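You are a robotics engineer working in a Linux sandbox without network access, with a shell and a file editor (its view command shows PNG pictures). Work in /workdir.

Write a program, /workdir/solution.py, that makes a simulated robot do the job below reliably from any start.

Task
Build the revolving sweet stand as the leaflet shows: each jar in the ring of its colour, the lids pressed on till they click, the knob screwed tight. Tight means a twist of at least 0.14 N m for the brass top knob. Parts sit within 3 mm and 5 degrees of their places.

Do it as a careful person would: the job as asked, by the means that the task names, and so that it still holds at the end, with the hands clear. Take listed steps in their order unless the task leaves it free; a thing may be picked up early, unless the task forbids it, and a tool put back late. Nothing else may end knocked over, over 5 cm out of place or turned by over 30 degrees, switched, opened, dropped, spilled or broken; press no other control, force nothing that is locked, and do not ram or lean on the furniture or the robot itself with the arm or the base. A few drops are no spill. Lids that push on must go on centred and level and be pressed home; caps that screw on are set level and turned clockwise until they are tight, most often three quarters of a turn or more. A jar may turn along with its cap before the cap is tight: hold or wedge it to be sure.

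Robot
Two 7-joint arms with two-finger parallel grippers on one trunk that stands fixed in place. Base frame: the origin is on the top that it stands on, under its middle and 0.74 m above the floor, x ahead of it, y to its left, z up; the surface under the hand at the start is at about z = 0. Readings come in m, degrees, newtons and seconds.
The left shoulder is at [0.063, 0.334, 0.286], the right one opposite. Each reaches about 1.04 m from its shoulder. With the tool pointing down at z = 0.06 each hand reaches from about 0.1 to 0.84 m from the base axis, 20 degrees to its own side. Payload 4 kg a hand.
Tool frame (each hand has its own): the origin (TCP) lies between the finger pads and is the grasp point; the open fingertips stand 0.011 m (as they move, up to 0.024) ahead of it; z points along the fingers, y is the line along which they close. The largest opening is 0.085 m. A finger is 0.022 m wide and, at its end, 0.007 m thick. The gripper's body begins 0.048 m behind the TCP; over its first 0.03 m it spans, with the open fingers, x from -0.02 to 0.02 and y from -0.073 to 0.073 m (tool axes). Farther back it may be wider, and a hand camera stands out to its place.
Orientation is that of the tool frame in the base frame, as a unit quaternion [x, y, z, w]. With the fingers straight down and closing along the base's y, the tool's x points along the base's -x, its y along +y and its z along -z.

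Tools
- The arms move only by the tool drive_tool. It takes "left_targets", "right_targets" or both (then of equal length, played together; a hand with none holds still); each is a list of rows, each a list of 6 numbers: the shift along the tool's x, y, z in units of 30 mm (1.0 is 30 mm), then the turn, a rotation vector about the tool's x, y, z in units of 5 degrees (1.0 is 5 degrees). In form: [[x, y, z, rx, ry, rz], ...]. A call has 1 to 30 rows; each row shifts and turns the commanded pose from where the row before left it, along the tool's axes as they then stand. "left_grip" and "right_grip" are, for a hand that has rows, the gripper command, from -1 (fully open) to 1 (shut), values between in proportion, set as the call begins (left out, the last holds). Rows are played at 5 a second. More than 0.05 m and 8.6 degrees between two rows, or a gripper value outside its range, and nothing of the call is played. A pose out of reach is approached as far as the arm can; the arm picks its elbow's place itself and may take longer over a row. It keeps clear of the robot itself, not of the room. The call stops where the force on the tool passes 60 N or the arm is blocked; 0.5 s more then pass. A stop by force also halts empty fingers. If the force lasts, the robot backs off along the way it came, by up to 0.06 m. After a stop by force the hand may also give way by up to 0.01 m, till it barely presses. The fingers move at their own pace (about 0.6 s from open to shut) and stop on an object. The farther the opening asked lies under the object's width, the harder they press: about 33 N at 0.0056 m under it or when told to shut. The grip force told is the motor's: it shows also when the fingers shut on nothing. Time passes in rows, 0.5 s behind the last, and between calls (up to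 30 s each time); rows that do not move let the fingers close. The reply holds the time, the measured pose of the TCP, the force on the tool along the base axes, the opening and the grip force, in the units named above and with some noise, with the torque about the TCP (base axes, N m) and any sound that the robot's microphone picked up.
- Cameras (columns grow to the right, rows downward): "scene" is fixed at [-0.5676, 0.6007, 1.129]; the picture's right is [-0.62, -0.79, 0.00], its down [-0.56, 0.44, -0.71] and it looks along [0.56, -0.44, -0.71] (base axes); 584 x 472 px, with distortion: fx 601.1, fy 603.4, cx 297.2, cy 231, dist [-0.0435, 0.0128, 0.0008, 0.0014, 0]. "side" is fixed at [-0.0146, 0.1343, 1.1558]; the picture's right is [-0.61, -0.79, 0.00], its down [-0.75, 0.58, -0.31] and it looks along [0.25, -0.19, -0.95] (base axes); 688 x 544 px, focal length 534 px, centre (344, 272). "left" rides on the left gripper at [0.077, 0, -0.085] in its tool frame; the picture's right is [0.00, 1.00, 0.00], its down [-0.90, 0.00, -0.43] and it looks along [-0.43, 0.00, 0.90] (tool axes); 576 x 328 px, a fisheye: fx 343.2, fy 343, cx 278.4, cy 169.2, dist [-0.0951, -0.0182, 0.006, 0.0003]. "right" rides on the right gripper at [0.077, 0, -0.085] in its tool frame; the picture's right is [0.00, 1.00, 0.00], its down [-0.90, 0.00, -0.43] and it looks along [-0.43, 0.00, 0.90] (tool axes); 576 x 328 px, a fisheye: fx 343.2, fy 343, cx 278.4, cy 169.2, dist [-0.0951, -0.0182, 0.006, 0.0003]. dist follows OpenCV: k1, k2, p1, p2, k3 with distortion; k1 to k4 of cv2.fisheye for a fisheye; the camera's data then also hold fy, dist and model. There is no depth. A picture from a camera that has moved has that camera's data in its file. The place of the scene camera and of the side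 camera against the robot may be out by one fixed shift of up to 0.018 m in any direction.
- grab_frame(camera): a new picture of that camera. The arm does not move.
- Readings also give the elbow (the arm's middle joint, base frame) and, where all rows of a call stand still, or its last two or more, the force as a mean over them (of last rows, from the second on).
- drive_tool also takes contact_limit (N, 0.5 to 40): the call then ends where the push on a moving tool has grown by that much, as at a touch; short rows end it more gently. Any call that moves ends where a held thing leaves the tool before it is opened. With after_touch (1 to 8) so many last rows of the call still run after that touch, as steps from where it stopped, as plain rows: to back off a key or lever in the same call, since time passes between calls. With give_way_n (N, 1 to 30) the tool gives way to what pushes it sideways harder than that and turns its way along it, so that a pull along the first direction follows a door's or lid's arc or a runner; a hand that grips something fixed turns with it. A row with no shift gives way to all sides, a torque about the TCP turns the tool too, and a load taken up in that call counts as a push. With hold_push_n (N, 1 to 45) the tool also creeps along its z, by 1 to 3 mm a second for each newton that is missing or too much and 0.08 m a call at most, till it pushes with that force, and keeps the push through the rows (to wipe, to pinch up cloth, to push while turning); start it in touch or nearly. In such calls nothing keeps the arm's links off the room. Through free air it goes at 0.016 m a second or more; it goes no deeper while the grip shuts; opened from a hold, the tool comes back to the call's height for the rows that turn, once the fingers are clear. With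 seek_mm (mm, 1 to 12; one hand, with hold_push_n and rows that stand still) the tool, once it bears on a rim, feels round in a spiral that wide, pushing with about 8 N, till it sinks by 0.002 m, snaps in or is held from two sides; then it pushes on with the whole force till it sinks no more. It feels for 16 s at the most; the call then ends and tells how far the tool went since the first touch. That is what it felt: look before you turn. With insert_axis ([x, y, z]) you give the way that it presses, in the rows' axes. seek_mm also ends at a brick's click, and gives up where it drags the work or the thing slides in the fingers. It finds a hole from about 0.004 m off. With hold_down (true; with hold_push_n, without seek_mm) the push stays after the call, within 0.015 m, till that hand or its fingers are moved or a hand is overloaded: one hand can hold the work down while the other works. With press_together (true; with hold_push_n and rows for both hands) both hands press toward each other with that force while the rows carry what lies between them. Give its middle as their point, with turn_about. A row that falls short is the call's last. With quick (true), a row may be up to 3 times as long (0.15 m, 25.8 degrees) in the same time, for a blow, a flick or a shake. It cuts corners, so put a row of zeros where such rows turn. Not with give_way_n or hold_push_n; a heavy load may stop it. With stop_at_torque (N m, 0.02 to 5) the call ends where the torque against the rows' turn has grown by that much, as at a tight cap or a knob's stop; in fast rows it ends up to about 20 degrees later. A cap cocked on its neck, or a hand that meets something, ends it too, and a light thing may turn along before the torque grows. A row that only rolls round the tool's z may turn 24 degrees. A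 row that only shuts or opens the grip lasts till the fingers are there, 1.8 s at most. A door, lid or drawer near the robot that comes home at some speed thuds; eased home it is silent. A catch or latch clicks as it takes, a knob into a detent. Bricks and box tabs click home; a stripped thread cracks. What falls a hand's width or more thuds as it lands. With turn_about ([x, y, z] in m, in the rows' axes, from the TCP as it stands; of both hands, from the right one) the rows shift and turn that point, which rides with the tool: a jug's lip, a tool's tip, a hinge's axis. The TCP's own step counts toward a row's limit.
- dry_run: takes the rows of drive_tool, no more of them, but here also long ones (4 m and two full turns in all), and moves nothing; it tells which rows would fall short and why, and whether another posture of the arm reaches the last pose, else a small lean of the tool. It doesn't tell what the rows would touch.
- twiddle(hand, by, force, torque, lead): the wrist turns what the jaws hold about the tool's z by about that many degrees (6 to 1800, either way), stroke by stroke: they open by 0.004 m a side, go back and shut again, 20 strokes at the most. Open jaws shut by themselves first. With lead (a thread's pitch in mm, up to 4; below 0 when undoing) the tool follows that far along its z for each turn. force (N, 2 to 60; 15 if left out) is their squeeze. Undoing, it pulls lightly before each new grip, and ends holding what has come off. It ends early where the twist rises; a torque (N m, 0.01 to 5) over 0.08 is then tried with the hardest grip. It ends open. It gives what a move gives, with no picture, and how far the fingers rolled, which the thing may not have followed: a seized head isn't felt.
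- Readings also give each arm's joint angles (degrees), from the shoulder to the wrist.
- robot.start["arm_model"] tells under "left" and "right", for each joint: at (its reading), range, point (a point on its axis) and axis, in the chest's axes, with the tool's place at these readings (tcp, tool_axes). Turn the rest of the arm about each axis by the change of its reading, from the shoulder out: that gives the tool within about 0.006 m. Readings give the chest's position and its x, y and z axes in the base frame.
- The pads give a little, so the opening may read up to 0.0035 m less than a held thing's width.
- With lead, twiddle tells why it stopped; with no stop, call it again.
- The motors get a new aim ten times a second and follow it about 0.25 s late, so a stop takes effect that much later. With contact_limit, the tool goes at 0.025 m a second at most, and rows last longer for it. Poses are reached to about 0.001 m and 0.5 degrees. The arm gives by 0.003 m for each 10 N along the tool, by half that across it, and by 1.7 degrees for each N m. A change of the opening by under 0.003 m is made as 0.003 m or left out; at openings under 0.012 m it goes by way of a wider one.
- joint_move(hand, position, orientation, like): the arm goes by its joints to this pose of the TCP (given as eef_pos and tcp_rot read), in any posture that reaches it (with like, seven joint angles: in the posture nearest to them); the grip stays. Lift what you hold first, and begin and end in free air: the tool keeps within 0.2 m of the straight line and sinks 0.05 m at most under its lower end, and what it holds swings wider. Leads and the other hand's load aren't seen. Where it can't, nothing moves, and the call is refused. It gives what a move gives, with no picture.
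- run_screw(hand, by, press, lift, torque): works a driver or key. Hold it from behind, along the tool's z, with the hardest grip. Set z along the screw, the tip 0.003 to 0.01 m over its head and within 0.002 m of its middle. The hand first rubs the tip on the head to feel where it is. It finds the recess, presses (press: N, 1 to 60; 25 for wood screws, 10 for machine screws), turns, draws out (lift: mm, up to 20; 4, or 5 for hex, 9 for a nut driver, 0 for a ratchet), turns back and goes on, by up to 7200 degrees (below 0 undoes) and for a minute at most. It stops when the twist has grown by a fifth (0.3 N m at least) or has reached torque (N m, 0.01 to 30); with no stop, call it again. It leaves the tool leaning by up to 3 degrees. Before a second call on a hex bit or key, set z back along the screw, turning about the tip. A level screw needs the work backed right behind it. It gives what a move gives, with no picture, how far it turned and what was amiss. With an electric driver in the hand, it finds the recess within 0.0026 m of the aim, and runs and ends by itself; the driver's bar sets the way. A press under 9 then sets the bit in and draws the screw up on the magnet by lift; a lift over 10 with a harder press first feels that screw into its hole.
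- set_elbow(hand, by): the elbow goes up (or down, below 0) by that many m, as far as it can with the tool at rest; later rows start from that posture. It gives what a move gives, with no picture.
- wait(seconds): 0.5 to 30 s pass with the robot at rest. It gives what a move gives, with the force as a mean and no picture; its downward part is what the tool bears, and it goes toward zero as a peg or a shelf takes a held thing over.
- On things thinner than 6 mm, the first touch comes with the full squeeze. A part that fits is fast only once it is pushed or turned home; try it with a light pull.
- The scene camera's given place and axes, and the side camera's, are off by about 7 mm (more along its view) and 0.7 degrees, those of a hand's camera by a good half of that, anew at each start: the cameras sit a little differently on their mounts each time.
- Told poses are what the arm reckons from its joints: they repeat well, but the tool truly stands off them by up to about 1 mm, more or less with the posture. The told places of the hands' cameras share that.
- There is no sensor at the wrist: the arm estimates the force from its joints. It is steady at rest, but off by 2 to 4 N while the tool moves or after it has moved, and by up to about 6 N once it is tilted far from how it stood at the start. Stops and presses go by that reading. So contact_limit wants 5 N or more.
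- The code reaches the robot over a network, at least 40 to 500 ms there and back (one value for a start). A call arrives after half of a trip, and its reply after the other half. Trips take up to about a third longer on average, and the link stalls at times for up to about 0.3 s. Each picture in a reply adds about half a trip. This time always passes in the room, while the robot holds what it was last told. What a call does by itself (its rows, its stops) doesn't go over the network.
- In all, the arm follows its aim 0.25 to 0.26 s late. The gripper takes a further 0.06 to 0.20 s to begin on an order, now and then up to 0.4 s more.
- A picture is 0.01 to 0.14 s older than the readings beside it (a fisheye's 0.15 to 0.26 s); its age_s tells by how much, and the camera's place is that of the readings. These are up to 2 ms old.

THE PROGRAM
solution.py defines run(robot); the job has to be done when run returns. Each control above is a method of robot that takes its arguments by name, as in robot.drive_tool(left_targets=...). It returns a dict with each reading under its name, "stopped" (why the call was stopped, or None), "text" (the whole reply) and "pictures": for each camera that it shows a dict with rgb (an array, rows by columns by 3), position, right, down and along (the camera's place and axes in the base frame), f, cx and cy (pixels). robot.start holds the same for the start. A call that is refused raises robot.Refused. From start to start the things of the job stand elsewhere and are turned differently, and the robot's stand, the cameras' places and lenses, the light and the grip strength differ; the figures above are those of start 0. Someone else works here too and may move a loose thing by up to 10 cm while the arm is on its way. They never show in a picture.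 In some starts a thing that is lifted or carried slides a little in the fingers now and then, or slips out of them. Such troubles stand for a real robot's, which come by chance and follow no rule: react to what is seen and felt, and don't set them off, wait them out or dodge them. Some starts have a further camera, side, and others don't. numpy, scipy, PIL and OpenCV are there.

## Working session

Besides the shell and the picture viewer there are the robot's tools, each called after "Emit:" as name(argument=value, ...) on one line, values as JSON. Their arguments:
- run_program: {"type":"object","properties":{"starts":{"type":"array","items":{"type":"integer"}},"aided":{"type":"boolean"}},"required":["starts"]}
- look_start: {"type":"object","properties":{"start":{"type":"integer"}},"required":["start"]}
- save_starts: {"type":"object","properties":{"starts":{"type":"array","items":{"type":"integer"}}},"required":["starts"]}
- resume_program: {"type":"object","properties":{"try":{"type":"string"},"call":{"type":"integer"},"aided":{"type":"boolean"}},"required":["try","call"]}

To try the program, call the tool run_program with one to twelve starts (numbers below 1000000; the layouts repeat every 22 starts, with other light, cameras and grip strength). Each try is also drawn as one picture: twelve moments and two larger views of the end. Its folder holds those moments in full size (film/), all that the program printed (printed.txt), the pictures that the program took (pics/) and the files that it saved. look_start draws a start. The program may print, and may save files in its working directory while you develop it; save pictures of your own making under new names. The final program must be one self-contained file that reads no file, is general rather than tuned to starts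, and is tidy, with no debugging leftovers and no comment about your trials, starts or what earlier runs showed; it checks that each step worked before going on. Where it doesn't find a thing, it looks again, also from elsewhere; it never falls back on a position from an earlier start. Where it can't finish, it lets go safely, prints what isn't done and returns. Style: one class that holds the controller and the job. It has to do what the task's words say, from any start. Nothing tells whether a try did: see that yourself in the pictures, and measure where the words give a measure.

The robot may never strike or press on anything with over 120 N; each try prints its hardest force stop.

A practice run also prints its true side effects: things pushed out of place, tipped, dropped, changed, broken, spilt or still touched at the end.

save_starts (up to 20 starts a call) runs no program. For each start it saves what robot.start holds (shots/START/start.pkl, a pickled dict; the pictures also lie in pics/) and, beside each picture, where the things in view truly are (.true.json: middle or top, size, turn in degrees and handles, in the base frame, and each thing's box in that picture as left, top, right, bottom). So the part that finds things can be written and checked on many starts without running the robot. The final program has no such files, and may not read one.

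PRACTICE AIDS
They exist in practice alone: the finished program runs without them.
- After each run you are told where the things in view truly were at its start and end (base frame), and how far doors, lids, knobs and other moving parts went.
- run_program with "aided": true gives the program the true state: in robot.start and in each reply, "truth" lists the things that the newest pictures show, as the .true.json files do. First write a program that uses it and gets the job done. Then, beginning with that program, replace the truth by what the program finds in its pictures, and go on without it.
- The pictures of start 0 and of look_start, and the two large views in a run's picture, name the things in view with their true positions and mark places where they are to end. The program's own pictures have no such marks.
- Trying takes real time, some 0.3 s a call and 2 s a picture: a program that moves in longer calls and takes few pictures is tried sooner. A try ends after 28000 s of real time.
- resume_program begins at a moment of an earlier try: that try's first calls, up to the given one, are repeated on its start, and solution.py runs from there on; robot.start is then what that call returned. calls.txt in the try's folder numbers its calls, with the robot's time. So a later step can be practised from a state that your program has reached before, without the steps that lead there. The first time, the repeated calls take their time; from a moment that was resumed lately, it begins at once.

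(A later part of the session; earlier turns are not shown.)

```bash
cd /workdir; cat src/d_see.py
```

```text
# ---------------------------------------------------------------- pictures

def ramp(values, *stops):
    """Rises from 0 to 1 between the first two stops, and falls again between the next two."""
    return np.interp(values, stops, (0, 1, 1, 0)[:len(stops)]).astype(np.float32)


def blur(image, sigma):
    return cv2.GaussianBlur(image, (0, 0), sigma)


def project(view, points):
    """Pixels of points in a fisheye picture."""
    x, y, z = np.moveaxis(np.float32(points - view.eye) @ np.float32(view.axes), -1, 0)
    aside = np.sqrt(x * x + y * y) + 1e-9
    angle = np.arctan2(aside, z)
    scale = angle / aside * np.polyval(view.lens, np.minimum(angle, 1.2) ** 2)
    return np.stack([x * scale * view.focus[0] + view.middle[0], y * scale * view.focus[1] + view.middle[1]], -1)


def sample(image, pixels):
    """An image's values at a table of pixels; nothing outside the picture."""
    return cv2.remap(image, np.float32(pixels), None, cv2.INTER_LINEAR)


def told_mount(picture, tcp, tool):
    """A hand camera's place and axes in its tool's frame, as they are told."""
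    axes = Rotation.from_matrix(np.array([picture["right"], picture["down"], picture["along"]]).T).as_matrix()
    return tool.T @ (picture["position"] - tcp), tool.T @ axes


def make_view(hand, picture, tcp, tool, opening, machine):
    """A picture with the pose of the hand that took it, and with the robot's own body as cylinders."""
    return Record(hand=hand, rgb=np.float32(picture["rgb"]), tcp=tcp, tool=tool, opening=opening, machine=machine,
                  focus=(float(picture["f"]), float(picture["fy"])), middle=(float(picture["cx"]), float(picture["cy"])),
                  lens=np.float32([*picture["dist"][::-1], 1]))


def aim(view, mount):
    """Places a view's camera on its mount, and finds the pixels that are clear of the robot."""
    view.eye, view.axes = view.tcp + view.tool @ mount[0], view.tool @ mount[1]
    view.clear = np.ones(view.rgb.shape[:2], np.float32)
    balls, cube = hand_balls(view.opening), list(itertools.product((-1, 1), repeat=3))
    for side, (first, last) in itertools.product((-1, 1), ((0, 8), (4, 16), (12, 20))):
        piece = balls[first:last][balls[first:last, 1] * side > 0]
        paint(view, view.tcp + (piece[:, None, :3] + 0.9 * piece[:, None, 3:] * cube).reshape(-1, 3) @ view.tool.T)
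    view.clear = blank([view], view.machine)[0].clear


def table_colour(view):
    """The colour of the bare table in a view from high above it."""
    x, y = np.meshgrid(np.arange(0.08, 0.6, 0.01), np.arange(-0.38, 0.38, 0.01))
    colours = sample(view.rgb, project(view, np.dstack([x, y, 0 * x]))).reshape(-1, 3)
    colours = colours[colours.min(1) > 0]
    colours = colours[colours.min(1) >= np.percentile(colours.min(1), 45)]
    colour = np.median(colours[colours.max(1) <= max(250, np.percentile(colours.max(1), 15))], axis=0)
    return colour / colour.mean()


def edge_field(rgb):
    """Edges as the cosine and sine of twice their normal's angle, about 1 long whatever their contrast."""
    smooth = blur(np.sqrt(rgb), 0.7)
    dx, dy = (cv2.Scharr(smooth, cv2.CV_32F, i, 1 - i) / 32 for i in (1, 0))
    xx, yy, xy = (dx * dx).sum(2), (dy * dy).sum(2), (dx * dy).sum(2)
    grain = np.percentile(np.append((xx + yy)[rgb[..., 0] > 0], 0), 40)
    return np.float32(np.dstack([xx - yy, 2 * xy]) / (2 * blur(xx + yy, 2.5) + 8 * grain + 2e-4)[..., None])


def develop(view, white):
    """Adds to a view its tints, each from 0 to 1, and its edges with their directions."""
    rgb = view.rgb / (1 + (white - 1) * (1 - ramp(view.rgb.min(2), 215, 250))[..., None])
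    hue, saturation, value = cv2.split(cv2.cvtColor(blur(np.float32(rgb), 0.6), cv2.COLOR_RGB2HSV))
    hue, plain = (hue + 90) % 360 - 90, value[(saturation < 0.15) & (value > 0.5 * np.percentile(value, 90))]
    value = value / (np.median(plain) if plain.size else 200)
    red = ramp(hue, -20, -10, 6, 12) * ramp(saturation, 0.22, 0.4) * ramp(value, 0.15, 0.3)
    view.tints = {"red": red,
                  "green": ramp(hue, 85, 100, 140, 155) * ramp(saturation, 0.2, 0.35) * ramp(value, 0.1, 0.2),
                  "yellow": ramp(hue, 31, 37, 65, 80) * ramp(saturation, 0.12, 0.35) * ramp(value, 0.15, 0.3),
                  "brown": ramp(hue, -4, 4, 25, 31) * ramp(saturation, 0.1, 0.2) * ramp(-value, -0.75, -0.58) * (1 - red),
                  "wood": ramp(hue, 12, 19, 31, 36) * ramp(saturation, 0.15, 0.27) * ramp(value, 0.3, 0.45),
                  "pale": ramp(-saturation, -0.24, -0.14) * ramp(value, 0.4, 0.6)}
    view.edges = edge_field(view.rgb)
    view.tints["edge"] = np.minimum(np.linalg.norm(view.edges, axis=2) * 1.5, 1)


def paint(view, points):
    """Marks what lies within the outline of a cloud of points as not clear."""
    if (unit(points - view.eye) @ view.axes[:, 2]).min() > 0.1:
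        cv2.fillConvexPoly(view.clear, cv2.convexHull(np.int32(project(view, points).round())), 0)


def blank(views, cylinders, margin=0.003):
    """Copies of views in which these cylinders are blanked out."""
    views = [altered(view, clear=view.clear.copy()) for view in views]
    around = level(np.arange(16) * np.pi / 8)
    for x, y, radius, low, high in cylinders:
        points = np.vstack([(radius + margin) * around + (x, y, z) for z in (low, high)])
        for view in views:
            paint(view, points)
    return views


# ---------------------------------------------------------------- finding things

def top_view(views, xs, ys, tint, height):
    """A tint on a level plane, summed over the views that see each place, and the sum of their weights."""
    x, y = np.meshgrid(xs, ys)
    points, total, weights = np.dstack([x, y, np.full(x.shape, height)]), 0, 0
    for view in views:
        pixels, rays = project(view, points), view.eye - points
        weight = sample(view.clear, pixels) * np.float32(rays[..., 2] ** 2 / (rays * rays).sum(2))
        values = edge_field(sample(view.rgb, pixels)) if tint == "rim" else sample(view.tints[tint], pixels)[..., None]
        total, weights = total + weight[..., None] * values, weights + weight
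    return total, weights


def mark_shares(mark, step, total, weights):
    """For each place of a top view, the share of a mark round it that shows the tint. A rim has to run round it."""
    x, y = np.meshgrid(*[np.arange(-int(mark.radii[1] / step) - 1, int(mark.radii[1] / step) + 2)] * 2)
    radius, angle = np.hypot(x, y) - np.array(mark.radii)[:, None, None] / step, 2 * np.arctan2(y, x)
    kernel = ramp(radius[0], -0.5, 0.5) * ramp(-radius[1], -0.5, 0.5)
    kernel /= kernel.sum()
    factors = (np.cos(angle), np.sin(angle)) if mark.tint == "rim" else (1,)
    total = sum(cv2.filter2D(total[..., i], -1, kernel * factor) for i, factor in enumerate(factors))
    return (total + 0.01 + 0.05 * (mark.weight < 0)) / (cv2.filter2D(weights, -1, kernel) + 0.1)


def vacant(xs, ys, like, room):
    """The places of a top view where a room has space for a thing to stand."""
    x, y = np.meshgrid(xs, ys)
    free = gaps(np.dstack([x, y, np.full(x.shape, like.at[2] + 0.003)]), 0, room) > 0
    radius = PARTS[like.kind].body[0][0] if like.kind in PARTS else 0
    return ndimage.distance_transform_edt(np.pad(free, 1))[1:-1, 1:-1] * (xs[1] - xs[0]) > max(radius - 0.005, 0)


def spot(views, like, room, bounds, step, yaws, count):
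    """Copies of a thing at the vacant places within bounds that best fit its marks, with their scores."""
    marks, base = marks_of(like.kind, like.colour), like.at[2]
    rim = max(np.hypot(*mark.offset) + mark.radii[1] for mark in marks)
    xs, ys = (np.arange(low - rim, high + rim, step) for low, high in (bounds[:2], bounds[2:]))
    planes, maps = {}, {}
    for mark in marks:
        if (plane := (mark.tint, mark.height)) not in planes:
            planes[plane] = top_view(views, xs, ys, mark.tint, base + mark.height)
        if plane + mark.radii not in maps:
            maps[plane + mark.radii] = mark_shares(mark, step, *planes[plane])
    best, turns = np.zeros((2, len(ys), len(xs)), np.float32)
    for yaw in yaws:
        score = 1
        for mark in marks:
            share = maps[(mark.tint, mark.height) + mark.radii]
            shift = np.round(mark.offset @ level(yaw + np.array([0, np.pi / 2]))[:, :2] / step).astype(int)
            share = np.roll(share, -shift[::-1], (0, 1))
            score = score * (np.maximum(share if mark.weight > 0 else 1 - share, 0.02) ** abs(mark.weight))
        best, turns = np.maximum(best, score), np.where(score > best, yaw, turns)
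    best = best ** (1 / sum(abs(mark.weight) for mark in marks))
    best *= np.outer((ys >= bounds[2]) & (ys <= bounds[3]), (xs >= bounds[0]) & (xs <= bounds[1])) * vacant(xs, ys, like, room)
    found = []
    for _ in range(count):
        row, column = np.unravel_index(best.argmax(), best.shape)
        found.append(altered(like, at=np.array([xs[column], ys[row], base]), yaw=float(turns[row, column]),
                             score=float(best[row, column])))
        best[np.hypot(xs - xs[column], ys[:, None] - ys[row]) < 0.035] = 0
    return found


def hidden(eye, points, cylinders):
    """Which points lie in or behind one of the cylinders."""
    rays, cylinders = (eye - points)[:, None], np.reshape(cylinders, (-1, 5))
    apart = points[:, None, :2] - cylinders[:, :2]
    shares = np.sort(np.clip((cylinders[:, 3:] - points[:, None, 2:]) / (rays[..., 2:] + 1e-9), 0, 1), axis=2)
    nearest = -(apart * rays[..., :2]).sum(2) / ((rays[..., :2] ** 2).sum(2) + 1e-12)
    nearest = np.clip(nearest, shares[..., 0], shares[..., 1])
    inside = np.linalg.norm(apart + nearest[..., None] * rays[..., :2], axis=2) < cylinders[:, 2]
    return (inside & (shares[..., 1] > shares[..., 0])).any(1)


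def contour(view, profile, centre, outline):
    """Points and directions along the rims and the two flanks of an upright round body, or along its outline only."""
    rims = [(radius, angle, height) for radius, height in profile
            for angle in np.linspace(0, 2 * np.pi, int(20 + 900 * radius), endpoint=False)]
    radii, angles, heights = np.array(rims).T
    points, directions = centre + radii[:, None] * level(angles) + heights[:, None] * UP, level(angles + np.pi / 2)
    if outline:
        index = cv2.convexHull(project(view, points), returnPoints=False)[:, 0]
        points, directions = points[index], directions[index]
    ray = view.eye - centre
    for (radius, low), (next_radius, high) in zip(profile, profile[1:]):
        if radius == next_radius and (count := int((high - low) * np.hypot(*unit(ray)[:2]) / 0.003)):
            angles = np.arctan2(ray[1], ray[0]) + np.array([-1, 1]) * np.arccos(min(radius / np.hypot(*ray[:2]), 1))
            heights = low + (np.arange(count) + 0.5) / count * (high - low)
            points = np.vstack([points, *(centre + radius * level(angles)[:, None] + heights[:, None] * UP)])
            directions = np.vstack([directions, np.tile(UP, (2 * count, 1))])
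    return points, directions


def edge_fit(view, points, directions, moved):
    """How well a view's edges run along lines, summed over the lines' points, for each moved copy of them."""
    dx, dy = unit(project(view, points + 0.001 * directions) - project(view, points)).T
    edges = sample(view.edges, project(view, moved))
    return edges[..., 0] @ (dy * dy - dx * dx) - edges[..., 1] @ (2 * dx * dy)


def climb(measure, spans, step):
    """The changes within spans at which measure is highest, found on ever finer grids, and that measure."""
    best, spans = np.zeros(len(spans)), np.array(spans, float)
    counts = np.clip(np.ceil(spans / step), 3, 12 if np.count_nonzero(spans) > 2 else 40).astype(int) * (spans > 0)
    for _ in range(3):
        steps = [np.linspace(-span, span, 2 * count + 1) for span, count in zip(spans, counts)]
        changes = best + np.stack(np.meshgrid(*steps), -1).reshape(-1, len(spans))
        scores = np.concatenate([measure(some) for some in np.array_split(changes, 1 + len(changes) // 800)])
        best, spans, counts = changes[scores.argmax()], spans / np.maximum(counts, 1), np.minimum(counts, 3)
    return best, scores.max()


def round_bodies(thing):
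    """The profiles of which a thing is made, each with its place."""
    return [(profile, thing.at + aside * level(thing.yaw + angle)) for profile, aside, angle in PROFILES[thing.kind]]


def cores(things):
    """Cylinders that lie just inside things."""
    return [(*at[:2], min(radius, next_radius) - 0.0007, at[2] + low + 0.0005, at[2] + high - 0.0005)
            for thing in things for profile, at in round_bodies(thing)
            for (radius, low), (next_radius, high) in zip(profile, profile[1:]) if high > low + 0.001]


def straight_edges(corners, spacing):
    """Points and directions along a chain of corners."""
    lines = [line(a, b, int(np.linalg.norm(b - a) / spacing))[:-1] for a, b in zip(corners, corners[1:])]
    return np.vstack(lines), np.vstack([0 * points + unit(points[-1] - points[0]) for points in lines])


def visible_edges(view, thing, cylinders):
    """Points and directions along the edges of a thing that a view shows, and how many points face it in all."""
    pieces = [contour(view, profile, at, thing.kind in ("foot", "knob", "jar")) for profile, at in round_bodies(thing)]
    if thing.kind in CORNERS:
        turn = Rotation.from_rotvec(thing.yaw * UP)
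        pieces.append(straight_edges(thing.at + turn.apply(CORNERS[thing.kind]), 0.005))
    points, directions = (np.vstack(arrays) for arrays in zip(*pieces))
    facing = ~hidden(view.eye, points, cores([thing]))
    shown = facing & (sample(view.clear, project(view, points[None]))[0] > 0.99) & ~hidden(view.eye, points, cylinders)
    return points[shown], directions[shown], facing.sum()


def settle(views, thing, cylinders, reach, turn=0.0, riders=()):
    """A copy of a thing, shifted and turned to where its edges and those of its riders fit the views best.

    Its fit tells how well they do, from 0 to about 1, and its share how much of them the best view shows.
    """
    edges, share = [], 0.0
    for view in views:
        points, directions, counts = zip(*(visible_edges(view, piece, cylinders) for piece in (thing, *riders)))
        if (count := sum(map(len, points))) >= 8:
            edges.append((view, np.vstack(points), np.vstack(directions)))
            share = max(share, count / sum(counts))
    if not edges:
        return altered(thing, fit=0.0, share=0.0)

    def measure(changes):
        total, angle = 0, changes[:, -1, None, None] / RING_CIRCLE
        for view, points, directions in edges:
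            moved = points + changes[:, None] * [1, 1, 0]
            if turn:
                arms = (points - thing.at) * [1, 1, 0]
                moved += (np.cos(angle) - 1) * arms + np.sin(angle) * np.cross(UP, arms)
            total = total + edge_fit(view, points, directions, moved)
        return total

    step = min(1.3 * np.linalg.norm(points - view.eye, axis=1).mean() / view.focus[0] for view, points, _ in edges)
    change, total = climb(measure, (reach, reach, turn * RING_CIRCLE), step)
    return altered(thing, at=thing.at + change * [1, 1, 0], yaw=thing.yaw + change[2] / RING_CIRCLE,
                   fit=total / sum(len(points) for _, points, _ in edges), share=share)


def pad_edges(view, side):
    """Points and directions along the outline of a finger's pad."""
    inner, tip = side * view.opening / 2, fingertip(view.opening) - 0.0007
    outer = inner + side * 0.0072
    corners = np.array([(0.0105, outer, tip - 0.015), (0.0105, outer, tip), (0.0105, inner, tip),
                        (-0.0105, inner, tip), (-0.0105, inner, tip - 0.02)])
    return straight_edges(view.tcp + corners @ view.tool.T, 0.0008)


def calibrate(views, mounts, told, things, reach):
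    """Finds how the cameras sit on their mounts, from the pads nearby and from things that several views show."""
    rays = []  # the view, the direction in its camera's axes, the point, the thing's number and the likely error
    for view in views:
        for side in (-1, 1):
            points, directions = pad_edges(view, side)
            shift, _ = climb(lambda shifts: edge_fit(view, points, directions, points + (shifts @ view.tool.T)[:, None]),
                             (reach, reach, 0), 0.0004)
            middle = points.mean(0)
            rays.append((view, unit(middle + view.tool @ shift - view.eye) @ view.axes, middle, -1, 0.0004))
        for number, thing in enumerate(things):
            seen = settle([view], thing, cores(other for other in things if other is not thing), reach)
            if seen.fit > 0.3 and seen.share > 0.6:
                rise = UP * (0.08 if thing.kind == "sign" else 0.01)
                rays.append((view, unit(seen.at + rise - view.eye) @ view.axes, thing.at + rise, number, 0.001))

    def mounted(guess):
        return {hand: (told[hand][0] + 0.005 * error[:3], told[hand][1] @ Rotation.from_rotvec(0.008 * error[3:]).as_matrix())
                for hand, error in zip(HANDS, guess[:12].reshape(2, 6))}

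    def misses(guess):
        trial, shifts = mounted(guess), np.pad(0.01 * guess[12:].reshape(-1, 2), ((0, 1), (0, 1)))
        return np.concatenate([0.7 * guess] + [
            np.cross(trial[view.hand][1] @ ray, (point + shifts[number] - view.tcp) @ view.tool - trial[view.hand][0]) / error
            for view, ray, point, number, error in rays])

    guess = least_squares(misses, np.zeros(12 + 2 * len(things)), loss="soft_l1", max_nfev=25).x
    mounts.update(mounted(guess))
    for thing, shift in zip(things, 0.01 * guess[12:].reshape(-1, 2)):
        thing.at = thing.at + np.append(shift, 0)
    for view in views:
        aim(view, mounts[view.hand])


def mark(tint, height, radius, weight=1, hole=-1, offset=(0, 0)):
    """A level disc or ring on a thing that shows a tint, or with a weight under 0 doesn't show it."""
    return Record(tint=tint, height=height, radii=(hole, radius), weight=weight, offset=np.array(offset))


def marks_of(kind, colour):
    """The marks by which a kind of thing is known."""
    if kind == "foot":
        return [mark("red", 0.012, 0.064, 2), mark("red", 0.012, 0.072, hole=0.055), mark("pale", 0.012, 0.1, hole=0.084)]
    if kind == "turntable":
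        offsets = RING_CIRCLE * level(np.arange(4) * np.pi / 2)[:, :2]
        return ([mark(tint, 0.011, 0.028, offset=offset) for tint, offset in zip(COLOURS, offsets)]
                + [mark("pale", 0.011, 0.028)])
    if kind == "board":
        return ([mark("wood", 0.01, 0.03, offset=(along, 0)) for along in (-0.075, -0.025, 0.025, 0.075)]
                + [mark("wood", 0.01, 0.03, -1, offset=offset) for offset in
                   ((0.135, 0), (-0.135, 0), *itertools.product((-0.06, 0.06), (-0.063, 0.063)))])
    if kind == "leaflet":
        print_on = [("red", -0.151, 0.175, 0.01, 1), ("red", -0.05, 0.174, 0.014, 1), ("pale", -0.05, 0.11, 0.018, -1),
                    ("pale", -0.1, 0.035, 0.018, -1), ("edge", 0.1, 0.038, 0.02, 1), ("pale", 0.1, 0.038, 0.02, 1),
                    ("pale", 0.15, 0.11, 0.02, 1), ("pale", -0.17, 0.035, 0.018, 1), ("edge", 0.01, 0.035, 0.018, -1)]
        return [mark(tint, height, radius, weight, offset=(0.097 - 0.577 * height, aside))
                for tint, aside, height, radius, weight in print_on]
    if kind == "sign":
        return [mark("red", 0.085, 0.025, 2, 0.008), mark("red", 0.085, 0.04, -1, 0.03), mark("edge", 0.085, 0.02, -1, 0.011),
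                mark("edge", 0.085, 0.029, 1, 0.024), mark("pale", 0.085, 0.06, 0.5, 0.04)]
    if kind == "jar":
        return [mark(colour, 0.052, 0.021), mark(colour, 0.012, 0.02), mark(colour, 0.035, 0.045, -1, 0.03),
                mark("edge", 0.052, 0.021), mark("pale", 0.035, 0.06, 1, 0.04)]
    if kind == "lid":
        return [mark("rim", 0.0098, 0.0273, 2, 0.0247), mark("rim", 0.026, 0.0095, 1, 0.005), mark("pale", 0.01, 0.03, 2),
                mark("edge", 0.01, 0.044, -1, 0.034)]
    height, radius, hole = (0.012, 0.013, -1) if kind == "knob" else (0.004, 0.015, 0.006)
    return [mark("yellow", height, radius, 2, hole), mark("yellow", height, 0.028, -2, 0.018),
            mark("brown", height, 0.05, -1, 0.03)]


def unseen(kind, colour=None):
    """A thing that is yet to be found. The foot is where the stand is built, so it counts as fitted."""
    return Record(kind=kind, colour=colour, at=np.array([0.3, 0.0, 0.0]), yaw=0.0, fitted=kind == "foot")


def name_of(thing):
    return f"{thing.colour} {thing.kind}" if thing.colour else thing.kind


def merit(found):
    return found.score + found.fit


def around(point, reach):
    return point[0] - reach, point[0] + reach, point[1] - reach, point[1] + reach


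def search(views, like, others, room, bounds):
    """Things like this one, standing as high, that the views show within bounds. Other known things are blanked out."""
    middle = np.array([np.mean(bounds[:2]), np.mean(bounds[2:]), 0])
    near = bounds[1] - bounds[0] < 0.3 and min(np.linalg.norm(view.eye - middle) for view in views) < 0.5
    yaws = np.arange(0, 2 * np.pi, 3 * DEG) if like.kind in ("turntable", "board", "leaflet") else (0.0,)
    others = cores(other for other in others if other.kind != "board")
    places = spot(blank(views, others, 0.004), like, room, bounds, 0.002 if near else 0.004, yaws, 3 if near else 6)
    return [settle(views, place, others, 0.006, 4 * DEG * (len(yaws) > 1)) for place in places if place.score > 0.4]
```

```bash
cd /workdir; cat src/m_class.py
```

```text
# ---------------------------------------------------------------- the controller and the job

class SweetStand:
    """Finds the parts with the hand cameras and builds the stand, one part at a time."""

    def __init__(self, robot):
        self.robot, self.state = robot, dict(robot.start)
        chest = np.array(robot.start["chest position"])
        self.arms = {hand: make_arm(robot.start["arm_model"][hand], chest) for hand in HANDS}
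        self.aims = {hand: self.pose(hand) for hand in HANDS}
        self.told = {hand: told_mount(robot.start["pictures"][hand], *self.pose(hand)) for hand in HANDS}
        self.mounts, self.whites = dict(self.told), {}
        self.things, self.walls, self.stand_views, self.seen_at = [], [], [], []
        self.random, self.clicked = np.random.default_rng(0), False

    # ------------------------------------------------------------ what is known

    def every(self, kind, fitted=None):
        return [thing for thing in self.things if thing.kind == kind and fitted in (None, thing.fitted)]

    def the(self, kind):
        return next(iter(self.every(kind)), None)

    def besides(self, *things):
        return [other for other in self.things if all(other is not thing for thing in things)]

    def loose(self):
        return [thing for thing in self.things if thing.kind in PARTS and not thing.fitted]

    def room(self, things, hand=None, parked=True):
        """The robot's trunk, the wall and these things; for a hand, also the other arm."""
        cylinders = TRUNK + [(*arm.shoulder[:2], 0.05, 0, 0.33) for arm in self.arms.values()]
        cylinders += [cylinder for thing in things for cylinder in cylinders_of(thing)]
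        if hand:
            other = HANDS[hand == "left"]
            cylinders += arm_cylinders(self.arms[other], PARKED if parked else self.joints(other))
        return Record(cylinders=np.array(cylinders),
                      solids=self.walls + [faces_of(thing) for thing in things if thing.kind in CORNERS])

    def off_board(self, point):
        """How far a point lies outside the board's nearest side, and the angle at which that side faces."""
        if not (board := self.the("board")):
            return np.inf, 0.0
        distances = faces_of(board)[:4] @ np.append(point, 1)
        return distances.max(), board.yaw + distances.argmax() * np.pi / 2

    def askew(self, thing):
        """Whether a thing may be leaning on the board's edge."""
        return thing.kind in ("knob", "lid") and thing.at[2] > 0 and self.off_board(thing.at)[0] > -0.003

    def goal(self, thing, colour=None):
        """Where a thing's underside belongs on the stand: on the spindle, or in the ring of this colour."""
        goal = at_height(self.the("foot").at, PARTS[thing.kind].seat)
        if colour:
            goal += RING_CIRCLE * level(self.the("turntable").yaw + COLOURS.index(colour) * np.pi / 2)
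        return goal

    # ------------------------------------------------------------ moving

    def call(self, control, **arguments):
        reply = getattr(self.robot, control)(**arguments)
        self.state.update(reply)
        self.clicked |= any(sound in str(reply.get("heard")) for sound in ("snap", "click"))
        return reply

    def pose(self, hand):
        return np.array(self.state[hand + "_eef_pos"]), Rotation.from_quat(self.state[hand + "_tcp_rot"]).as_matrix()

    def joints(self, hand):
        return np.array(self.state[hand + "_joint angles"]) * DEG

    def play(self, hand, rows, **options):
        """Plays rows and keeps track of the commanded pose, which the readings follow only within a millimetre."""
        tcp, tool = self.aims[hand]
        for row in rows:
            tcp, tool = tcp + tool @ row[:3] * 0.03, tool @ Rotation.from_rotvec(row[3:] * 5 * DEG).as_matrix()
        stopped = self.call("drive_tool", **{hand + "_targets": rows.tolist()}, **options)["stopped"]
        here, axes = self.pose(hand)
        share = 1 if stopped or "hold_push_n" in options or np.linalg.norm(here - tcp) > 0.003 else 0.35
        lag = Rotation.from_matrix(tool.T @ axes).as_rotvec()
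        self.aims[hand] = tcp + share * (here - tcp), tool @ Rotation.from_rotvec(share * lag).as_matrix()
        return stopped

    def drive(self, hand, tcps, axes=None, speed=0.22, **options):
        """Moves the tool through poses, starting and ending gently. Gives the reason if the move was stopped."""
        tcp, tool = self.aims[hand]
        tcps = np.vstack([tcp, tcps])
        axes = np.broadcast_to(tool if axes is None else axes, (len(tcps) - 1, 3, 3))
        turns = Rotation.from_matrix(np.concatenate([tool[None], axes]))
        needs = np.maximum(np.linalg.norm(np.diff(tcps, axis=0), axis=1) / (0.2 * speed),
                           (turns[:-1].inv() * turns[1:]).magnitude() / (8 * DEG))
        marks = np.append(0, np.cumsum(needs + 1e-6))
        pace = np.ones(int(marks[-1]) + 1 + (marks[-1] > 1))
        if len(pace) > 2:
            pace[[0, -1]] = 0.5
        times = np.minimum(np.append(0, np.cumsum(pace)) / pace.sum() * marks[-1], marks[-1])
        points = np.column_stack([np.interp(times, marks, column) for column in tcps.T])
        turns = Slerp(marks, turns)(times)
        rows = np.hstack([turns[:-1].inv().apply(np.diff(points, axis=0)) / 0.03,
                          (turns[:-1].inv() * turns[1:]).as_rotvec() / (5 * DEG)])
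        for first in range(0, len(rows), 30):
            if stopped := self.play(hand, rows[first:first + 30], **options):
                return stopped
        return None

    def rise(self, hand, height):
        if self.aims[hand][0][2] < height - 0.002:
            self.drive(hand, at_height(self.aims[hand][0], height), speed=0.15)

    def grip(self, hand, opening):
        self.play(hand, np.zeros((1, 6)), **{hand + "_grip": float(np.clip(1 - 2 * opening / FULL_OPENING, -1, 1))})

    def push_down(self, hand, force, **options):
        down = self.aims[hand][1].T @ -UP
        return self.play(hand, np.zeros((4, 6)), hold_push_n=force, insert_axis=down.tolist(), **options)

    def transit(self, hand, goal):
        """Takes an empty hand through free air to a posture. Tells whether it got there."""
        arm, room = self.arms[hand], self.room(self.things, hand, parked=False)
        for _ in range(4):
            try:
                for joints in plan_transit(arm, self.joints(hand), goal, room, self.random):
                    _, _, tcp, axes = forward(arm, joints)
                    self.call("joint_move", hand=hand, position=tcp.tolist(), like=(joints / DEG).tolist(),
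                              orientation=Rotation.from_matrix(axes).as_quat().tolist())
                    self.aims[hand] = self.pose(hand)
                    if np.abs(self.joints(hand) - joints).max() > 15 * DEG:
                        break
            except self.robot.Refused:
                continue
            if all(np.abs(now - wanted).max() < 0.03 for now, wanted in zip(self.pose(hand), forward(arm, goal)[2:])):
                return True
        return False

    def park(self, hand):
        if np.abs(self.joints(hand) - PARKED).max() > 15 * DEG and not self.transit(hand, PARKED):
            raise RuntimeError(f"the {hand} arm finds no way back")

    def reach(self, hand, posture):
        self.park(HANDS[hand == "left"])
        return self.transit(hand, posture)

    # ------------------------------------------------------------ looking

    def look(self, hand):
        picture = self.call("grab_frame", camera=hand)["pictures"][hand]
        machine = TRUNK + [cylinder for side in HANDS
                           for cylinder in arm_cylinders(self.arms[side], self.joints(side), side != hand)]
        view = make_view(hand, picture, *self.pose(hand), self.state[hand + "_opening"], machine)
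        aim(view, self.mounts[hand])
        if hand not in self.whites:
            self.whites[hand] = table_colour(view)
        develop(view, self.whites[hand])
        self.hide_leaflet([view])
        return view

    def hide_leaflet(self, views):
        """Blanks out the leaflet, whose drawings look like the parts."""
        for view, leaflet in itertools.product(views, self.every("leaflet")):
            corners = leaflet.at + Rotation.from_rotvec(leaflet.yaw * UP).apply(CORNERS["leaflet"])
            grid = np.linspace(np.linspace(corners[0], corners[1], 6), np.linspace(corners[3], corners[2], 6), 5)
            for row, column in itertools.product(range(4), range(5)):
                paint(view, grid[row:row + 2, column:column + 2].reshape(-1, 3))

    def look_at(self, point, distance, earlier=()):
        """A view down on a point, from another side than the earlier views; none if no hand gets there."""
        choices = []
        for hand, arm in self.arms.items():
            for cost, joints, eye in viewpoints(arm, self.mounts[hand], point, distance, self.room(self.things, hand)):
                cost += 0.8 * np.abs(joints - self.joints(hand)).max()
                choices.append((cost + 4 * sum(np.linalg.norm(eye - view.eye) < 0.15 for view in earlier), hand, joints))
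        for _, hand, joints in sorted(choices, key=lambda choice: choice[0])[:4]:
            if self.reach(hand, joints):
                return [self.look(hand)]
        return []

    def candidates(self, views, thing, bounds, height):
        """The places within bounds where the views show a thing: on the table, on the board's top or on its peg."""
        others, board = self.besides(thing), self.the("board")
        if height and board:
            limits = around(board.at, 0.125)
            bounds = [pick(pair) for pick, pair in zip((max, min, max, min), zip(bounds, limits))]
        if bounds[0] >= bounds[1] or bounds[2] >= bounds[3]:
            return []
        room = self.room(self.besides(thing, board) if height == PEG_SEAT else others)
        found = search(views, altered(thing, at=height * UP), others, room, bounds)
        if height == PEG_SEAT and board:
            pegs = board.at + np.outer([-SHORT_PEG, SHORT_PEG], level(board.yaw))
            return [place for place in found if np.linalg.norm((pegs - place.at)[:, :2], axis=1).min() < 0.02]
        return [place for place in found if height != BOARD_TOP or self.off_board(place.at)[0] < radius_of(thing) + 0.004]

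    def locate(self, views, thing, bounds, least=0.9):
        """Puts a thing where the views best show it within bounds. Tells whether they show it well enough."""
        board, known = self.the("board"), any(thing is other for other in self.things)
        heights = (0.0, BOARD_TOP) if board and thing.kind in SMALL else (0.0,)
        found = self.candidates(views, thing, bounds, PEG_SEAT) if thing.kind == "washer" else []
        if max(map(merit, found), default=0) < least and (thing.kind != "washer" or self.the("knob")):  # they look alike
            found += [place for height in heights for place in self.candidates(views, thing, bounds, height)]
        best = max(found, key=merit, default=None)
        if not best or merit(best) < least:
            thing.at = best.at if best and not known else thing.at
            return False
        if thing is board and np.cos(best.yaw - thing.yaw) < 0:
            best.yaw += np.pi
        thing.at, thing.yaw = best.at, best.yaw
        if self.askew(thing):
            thing.at[2] -= 0.002
        if thing.at[2] == PEG_SEAT and board and (thing.at - board.at) @ level(board.yaw) > 0:
            board.yaw += np.pi
        if not known:
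            self.things.append(thing)
        return True

    def hunt(self, thing):
        """Looks for a thing: round its last or likeliest place from two sides, then over the whole table."""
        lookouts = np.array(list(itertools.product(np.arange(0.04, 1, 0.21), np.arange(-0.56, 0.6, 0.28), [0.01])))
        lookouts = lookouts[gaps(lookouts, 0, self.room(self.every("leaflet"))) > 0.01]
        lookouts = lookouts[np.argsort(np.linalg.norm(lookouts - thing.at, axis=1))]
        views = []
        for point in [at_height(thing.at, 0.01)] * 2 + list(lookouts):
            views = views[-3:] + self.look_at(point, 0.4, views)
            if views and self.locate(views, thing, around(point, 0.22)):
                return
        raise RuntimeError(f"cannot find the {name_of(thing)}")

    def notice_moves(self, view, target):
        """Follows the things in a view that no longer are where they were."""
        for thing in self.every("board") + self.loose():
            if thing is not target and np.linalg.norm(view.eye - thing.at) < 0.4:
                seen = settle([view], thing, cores(self.besides(thing)), 0.006)
                if seen.share > 0.4 and seen.fit < 0.25:
                    self.locate([view], thing, around(thing.at, 0.12), least=1.25)

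    def survey(self):
        """Looks over the table from high postures, sets the cameras right and finds everything on it."""
        body = np.vstack([link_balls(forward(self.arms[hand], self.joints(hand))[0]) for hand in HANDS]
                         + [placed(hand_balls(FULL_OPENING), *self.pose(hand)) for hand in HANDS])
        self.walls = [np.append(-way, max(least, (body @ way).max() + 0.08))[None]  # until the real wall is known
                      for way, least in zip(level(np.array([0, 90, -90]) * DEG), (0.68, 0.44, 0.44))]
        for hand in HANDS:
            self.rise(hand, 0.34)
        self.walls.append(np.append(UP, -0.27)[None])
        views, careful = [], self.walls
        for swing_in in (0, 15, 30):
            self.walls = careful
            for hand in sorted(HANDS, key=lambda hand: abs(self.pose(hand)[0][1])):
                for posture in [*SURVEY[::1 if self.joints(hand)[6] > 0 else -1] + np.eye(7)[0] * swing_in * DEG, PARKED]:
                    if self.transit(hand, posture):
                        views.append(self.look(hand))
            self.walls, self.things = [], []
            if views and all(self.locate(views, unseen(kind), TABLE, 0.7) for kind in ("foot", "turntable")):
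                for reach in (0.013, 0.003):
                    calibrate(views, self.mounts, self.told, self.things, reach)
                if self.locate(views, unseen("leaflet"), TABLE):
                    break
        else:
            self.walls = careful
            raise RuntimeError("cannot find the foot, the turntable and the leaflet")
        leaflet = self.the("leaflet")
        facing = level(np.round(leaflet.yaw / (np.pi / 2)) * np.pi / 2)
        self.walls = [np.append(facing, 0.11 - leaflet.at @ facing)[None]]
        self.hide_leaflet(views)
        board = unseen("board")
        if not self.locate(views, board, TABLE, 1.35):
            self.hunt(board)
        wanted = [unseen("sign"), *(unseen("jar", colour) for colour in COLOURS), altered(board, kind="washer"),
                  *map(unseen, ("knob", "lid", "lid", "lid", "lid"))]
        missing = [thing for thing in wanted if not self.locate(views, thing, TABLE)]
        calibrate(views, self.mounts, self.told, self.every("foot") + self.every("turntable") + self.every("lid"), 0.003)
        for thing in missing:
            self.hunt(thing)

    def measure_stand(self, views):
        """Finds where the stand is and how it is turned, from these views and all since it was last touched."""
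        if not views:
            return False
        self.stand_views = self.stand_views[-2:] + views
        foot, parts = self.the("foot"), [thing for thing in self.things if thing.fitted]
        base = next(iter(self.every("turntable", True)), foot)
        riders, turn = [part for part in parts if part.colour], 16 * DEG * (base is not foot)
        seen = settle(self.stand_views, base, cores(self.things), 0.004, turn, riders)
        if settle(views, seen, cores(self.things), 0.003).fit < 0.25:
            others = self.besides(*parts)
            found = [place for place in search(views, base, others, self.room(others), around(base.at, 0.12))
                     if merit(place) > 1.05 and place.share > 0.3]
            if found:
                seen, self.stand_views = max(found, key=merit), views
        if seen.share < 0.35 or seen.fit < 0.3:
            return False
        base.yaw, foot.at = seen.yaw, at_height(seen.at, 0.0)
        for part in self.besides(foot, *self.loose()):
            if part.fitted:
                part.at = at_height(self.goal(part, part.colour), part.at[2])
        return True

    def inspect_stand(self):
        """Takes a fresh look at the stand, from further sides if need be."""
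        self.stand_views = []
        for _ in range(4):
            if self.measure_stand(self.look_at(at_height(self.the("foot").at, 0.06), 0.33, self.stand_views)):
                return
        raise RuntimeError("cannot see the stand")
```

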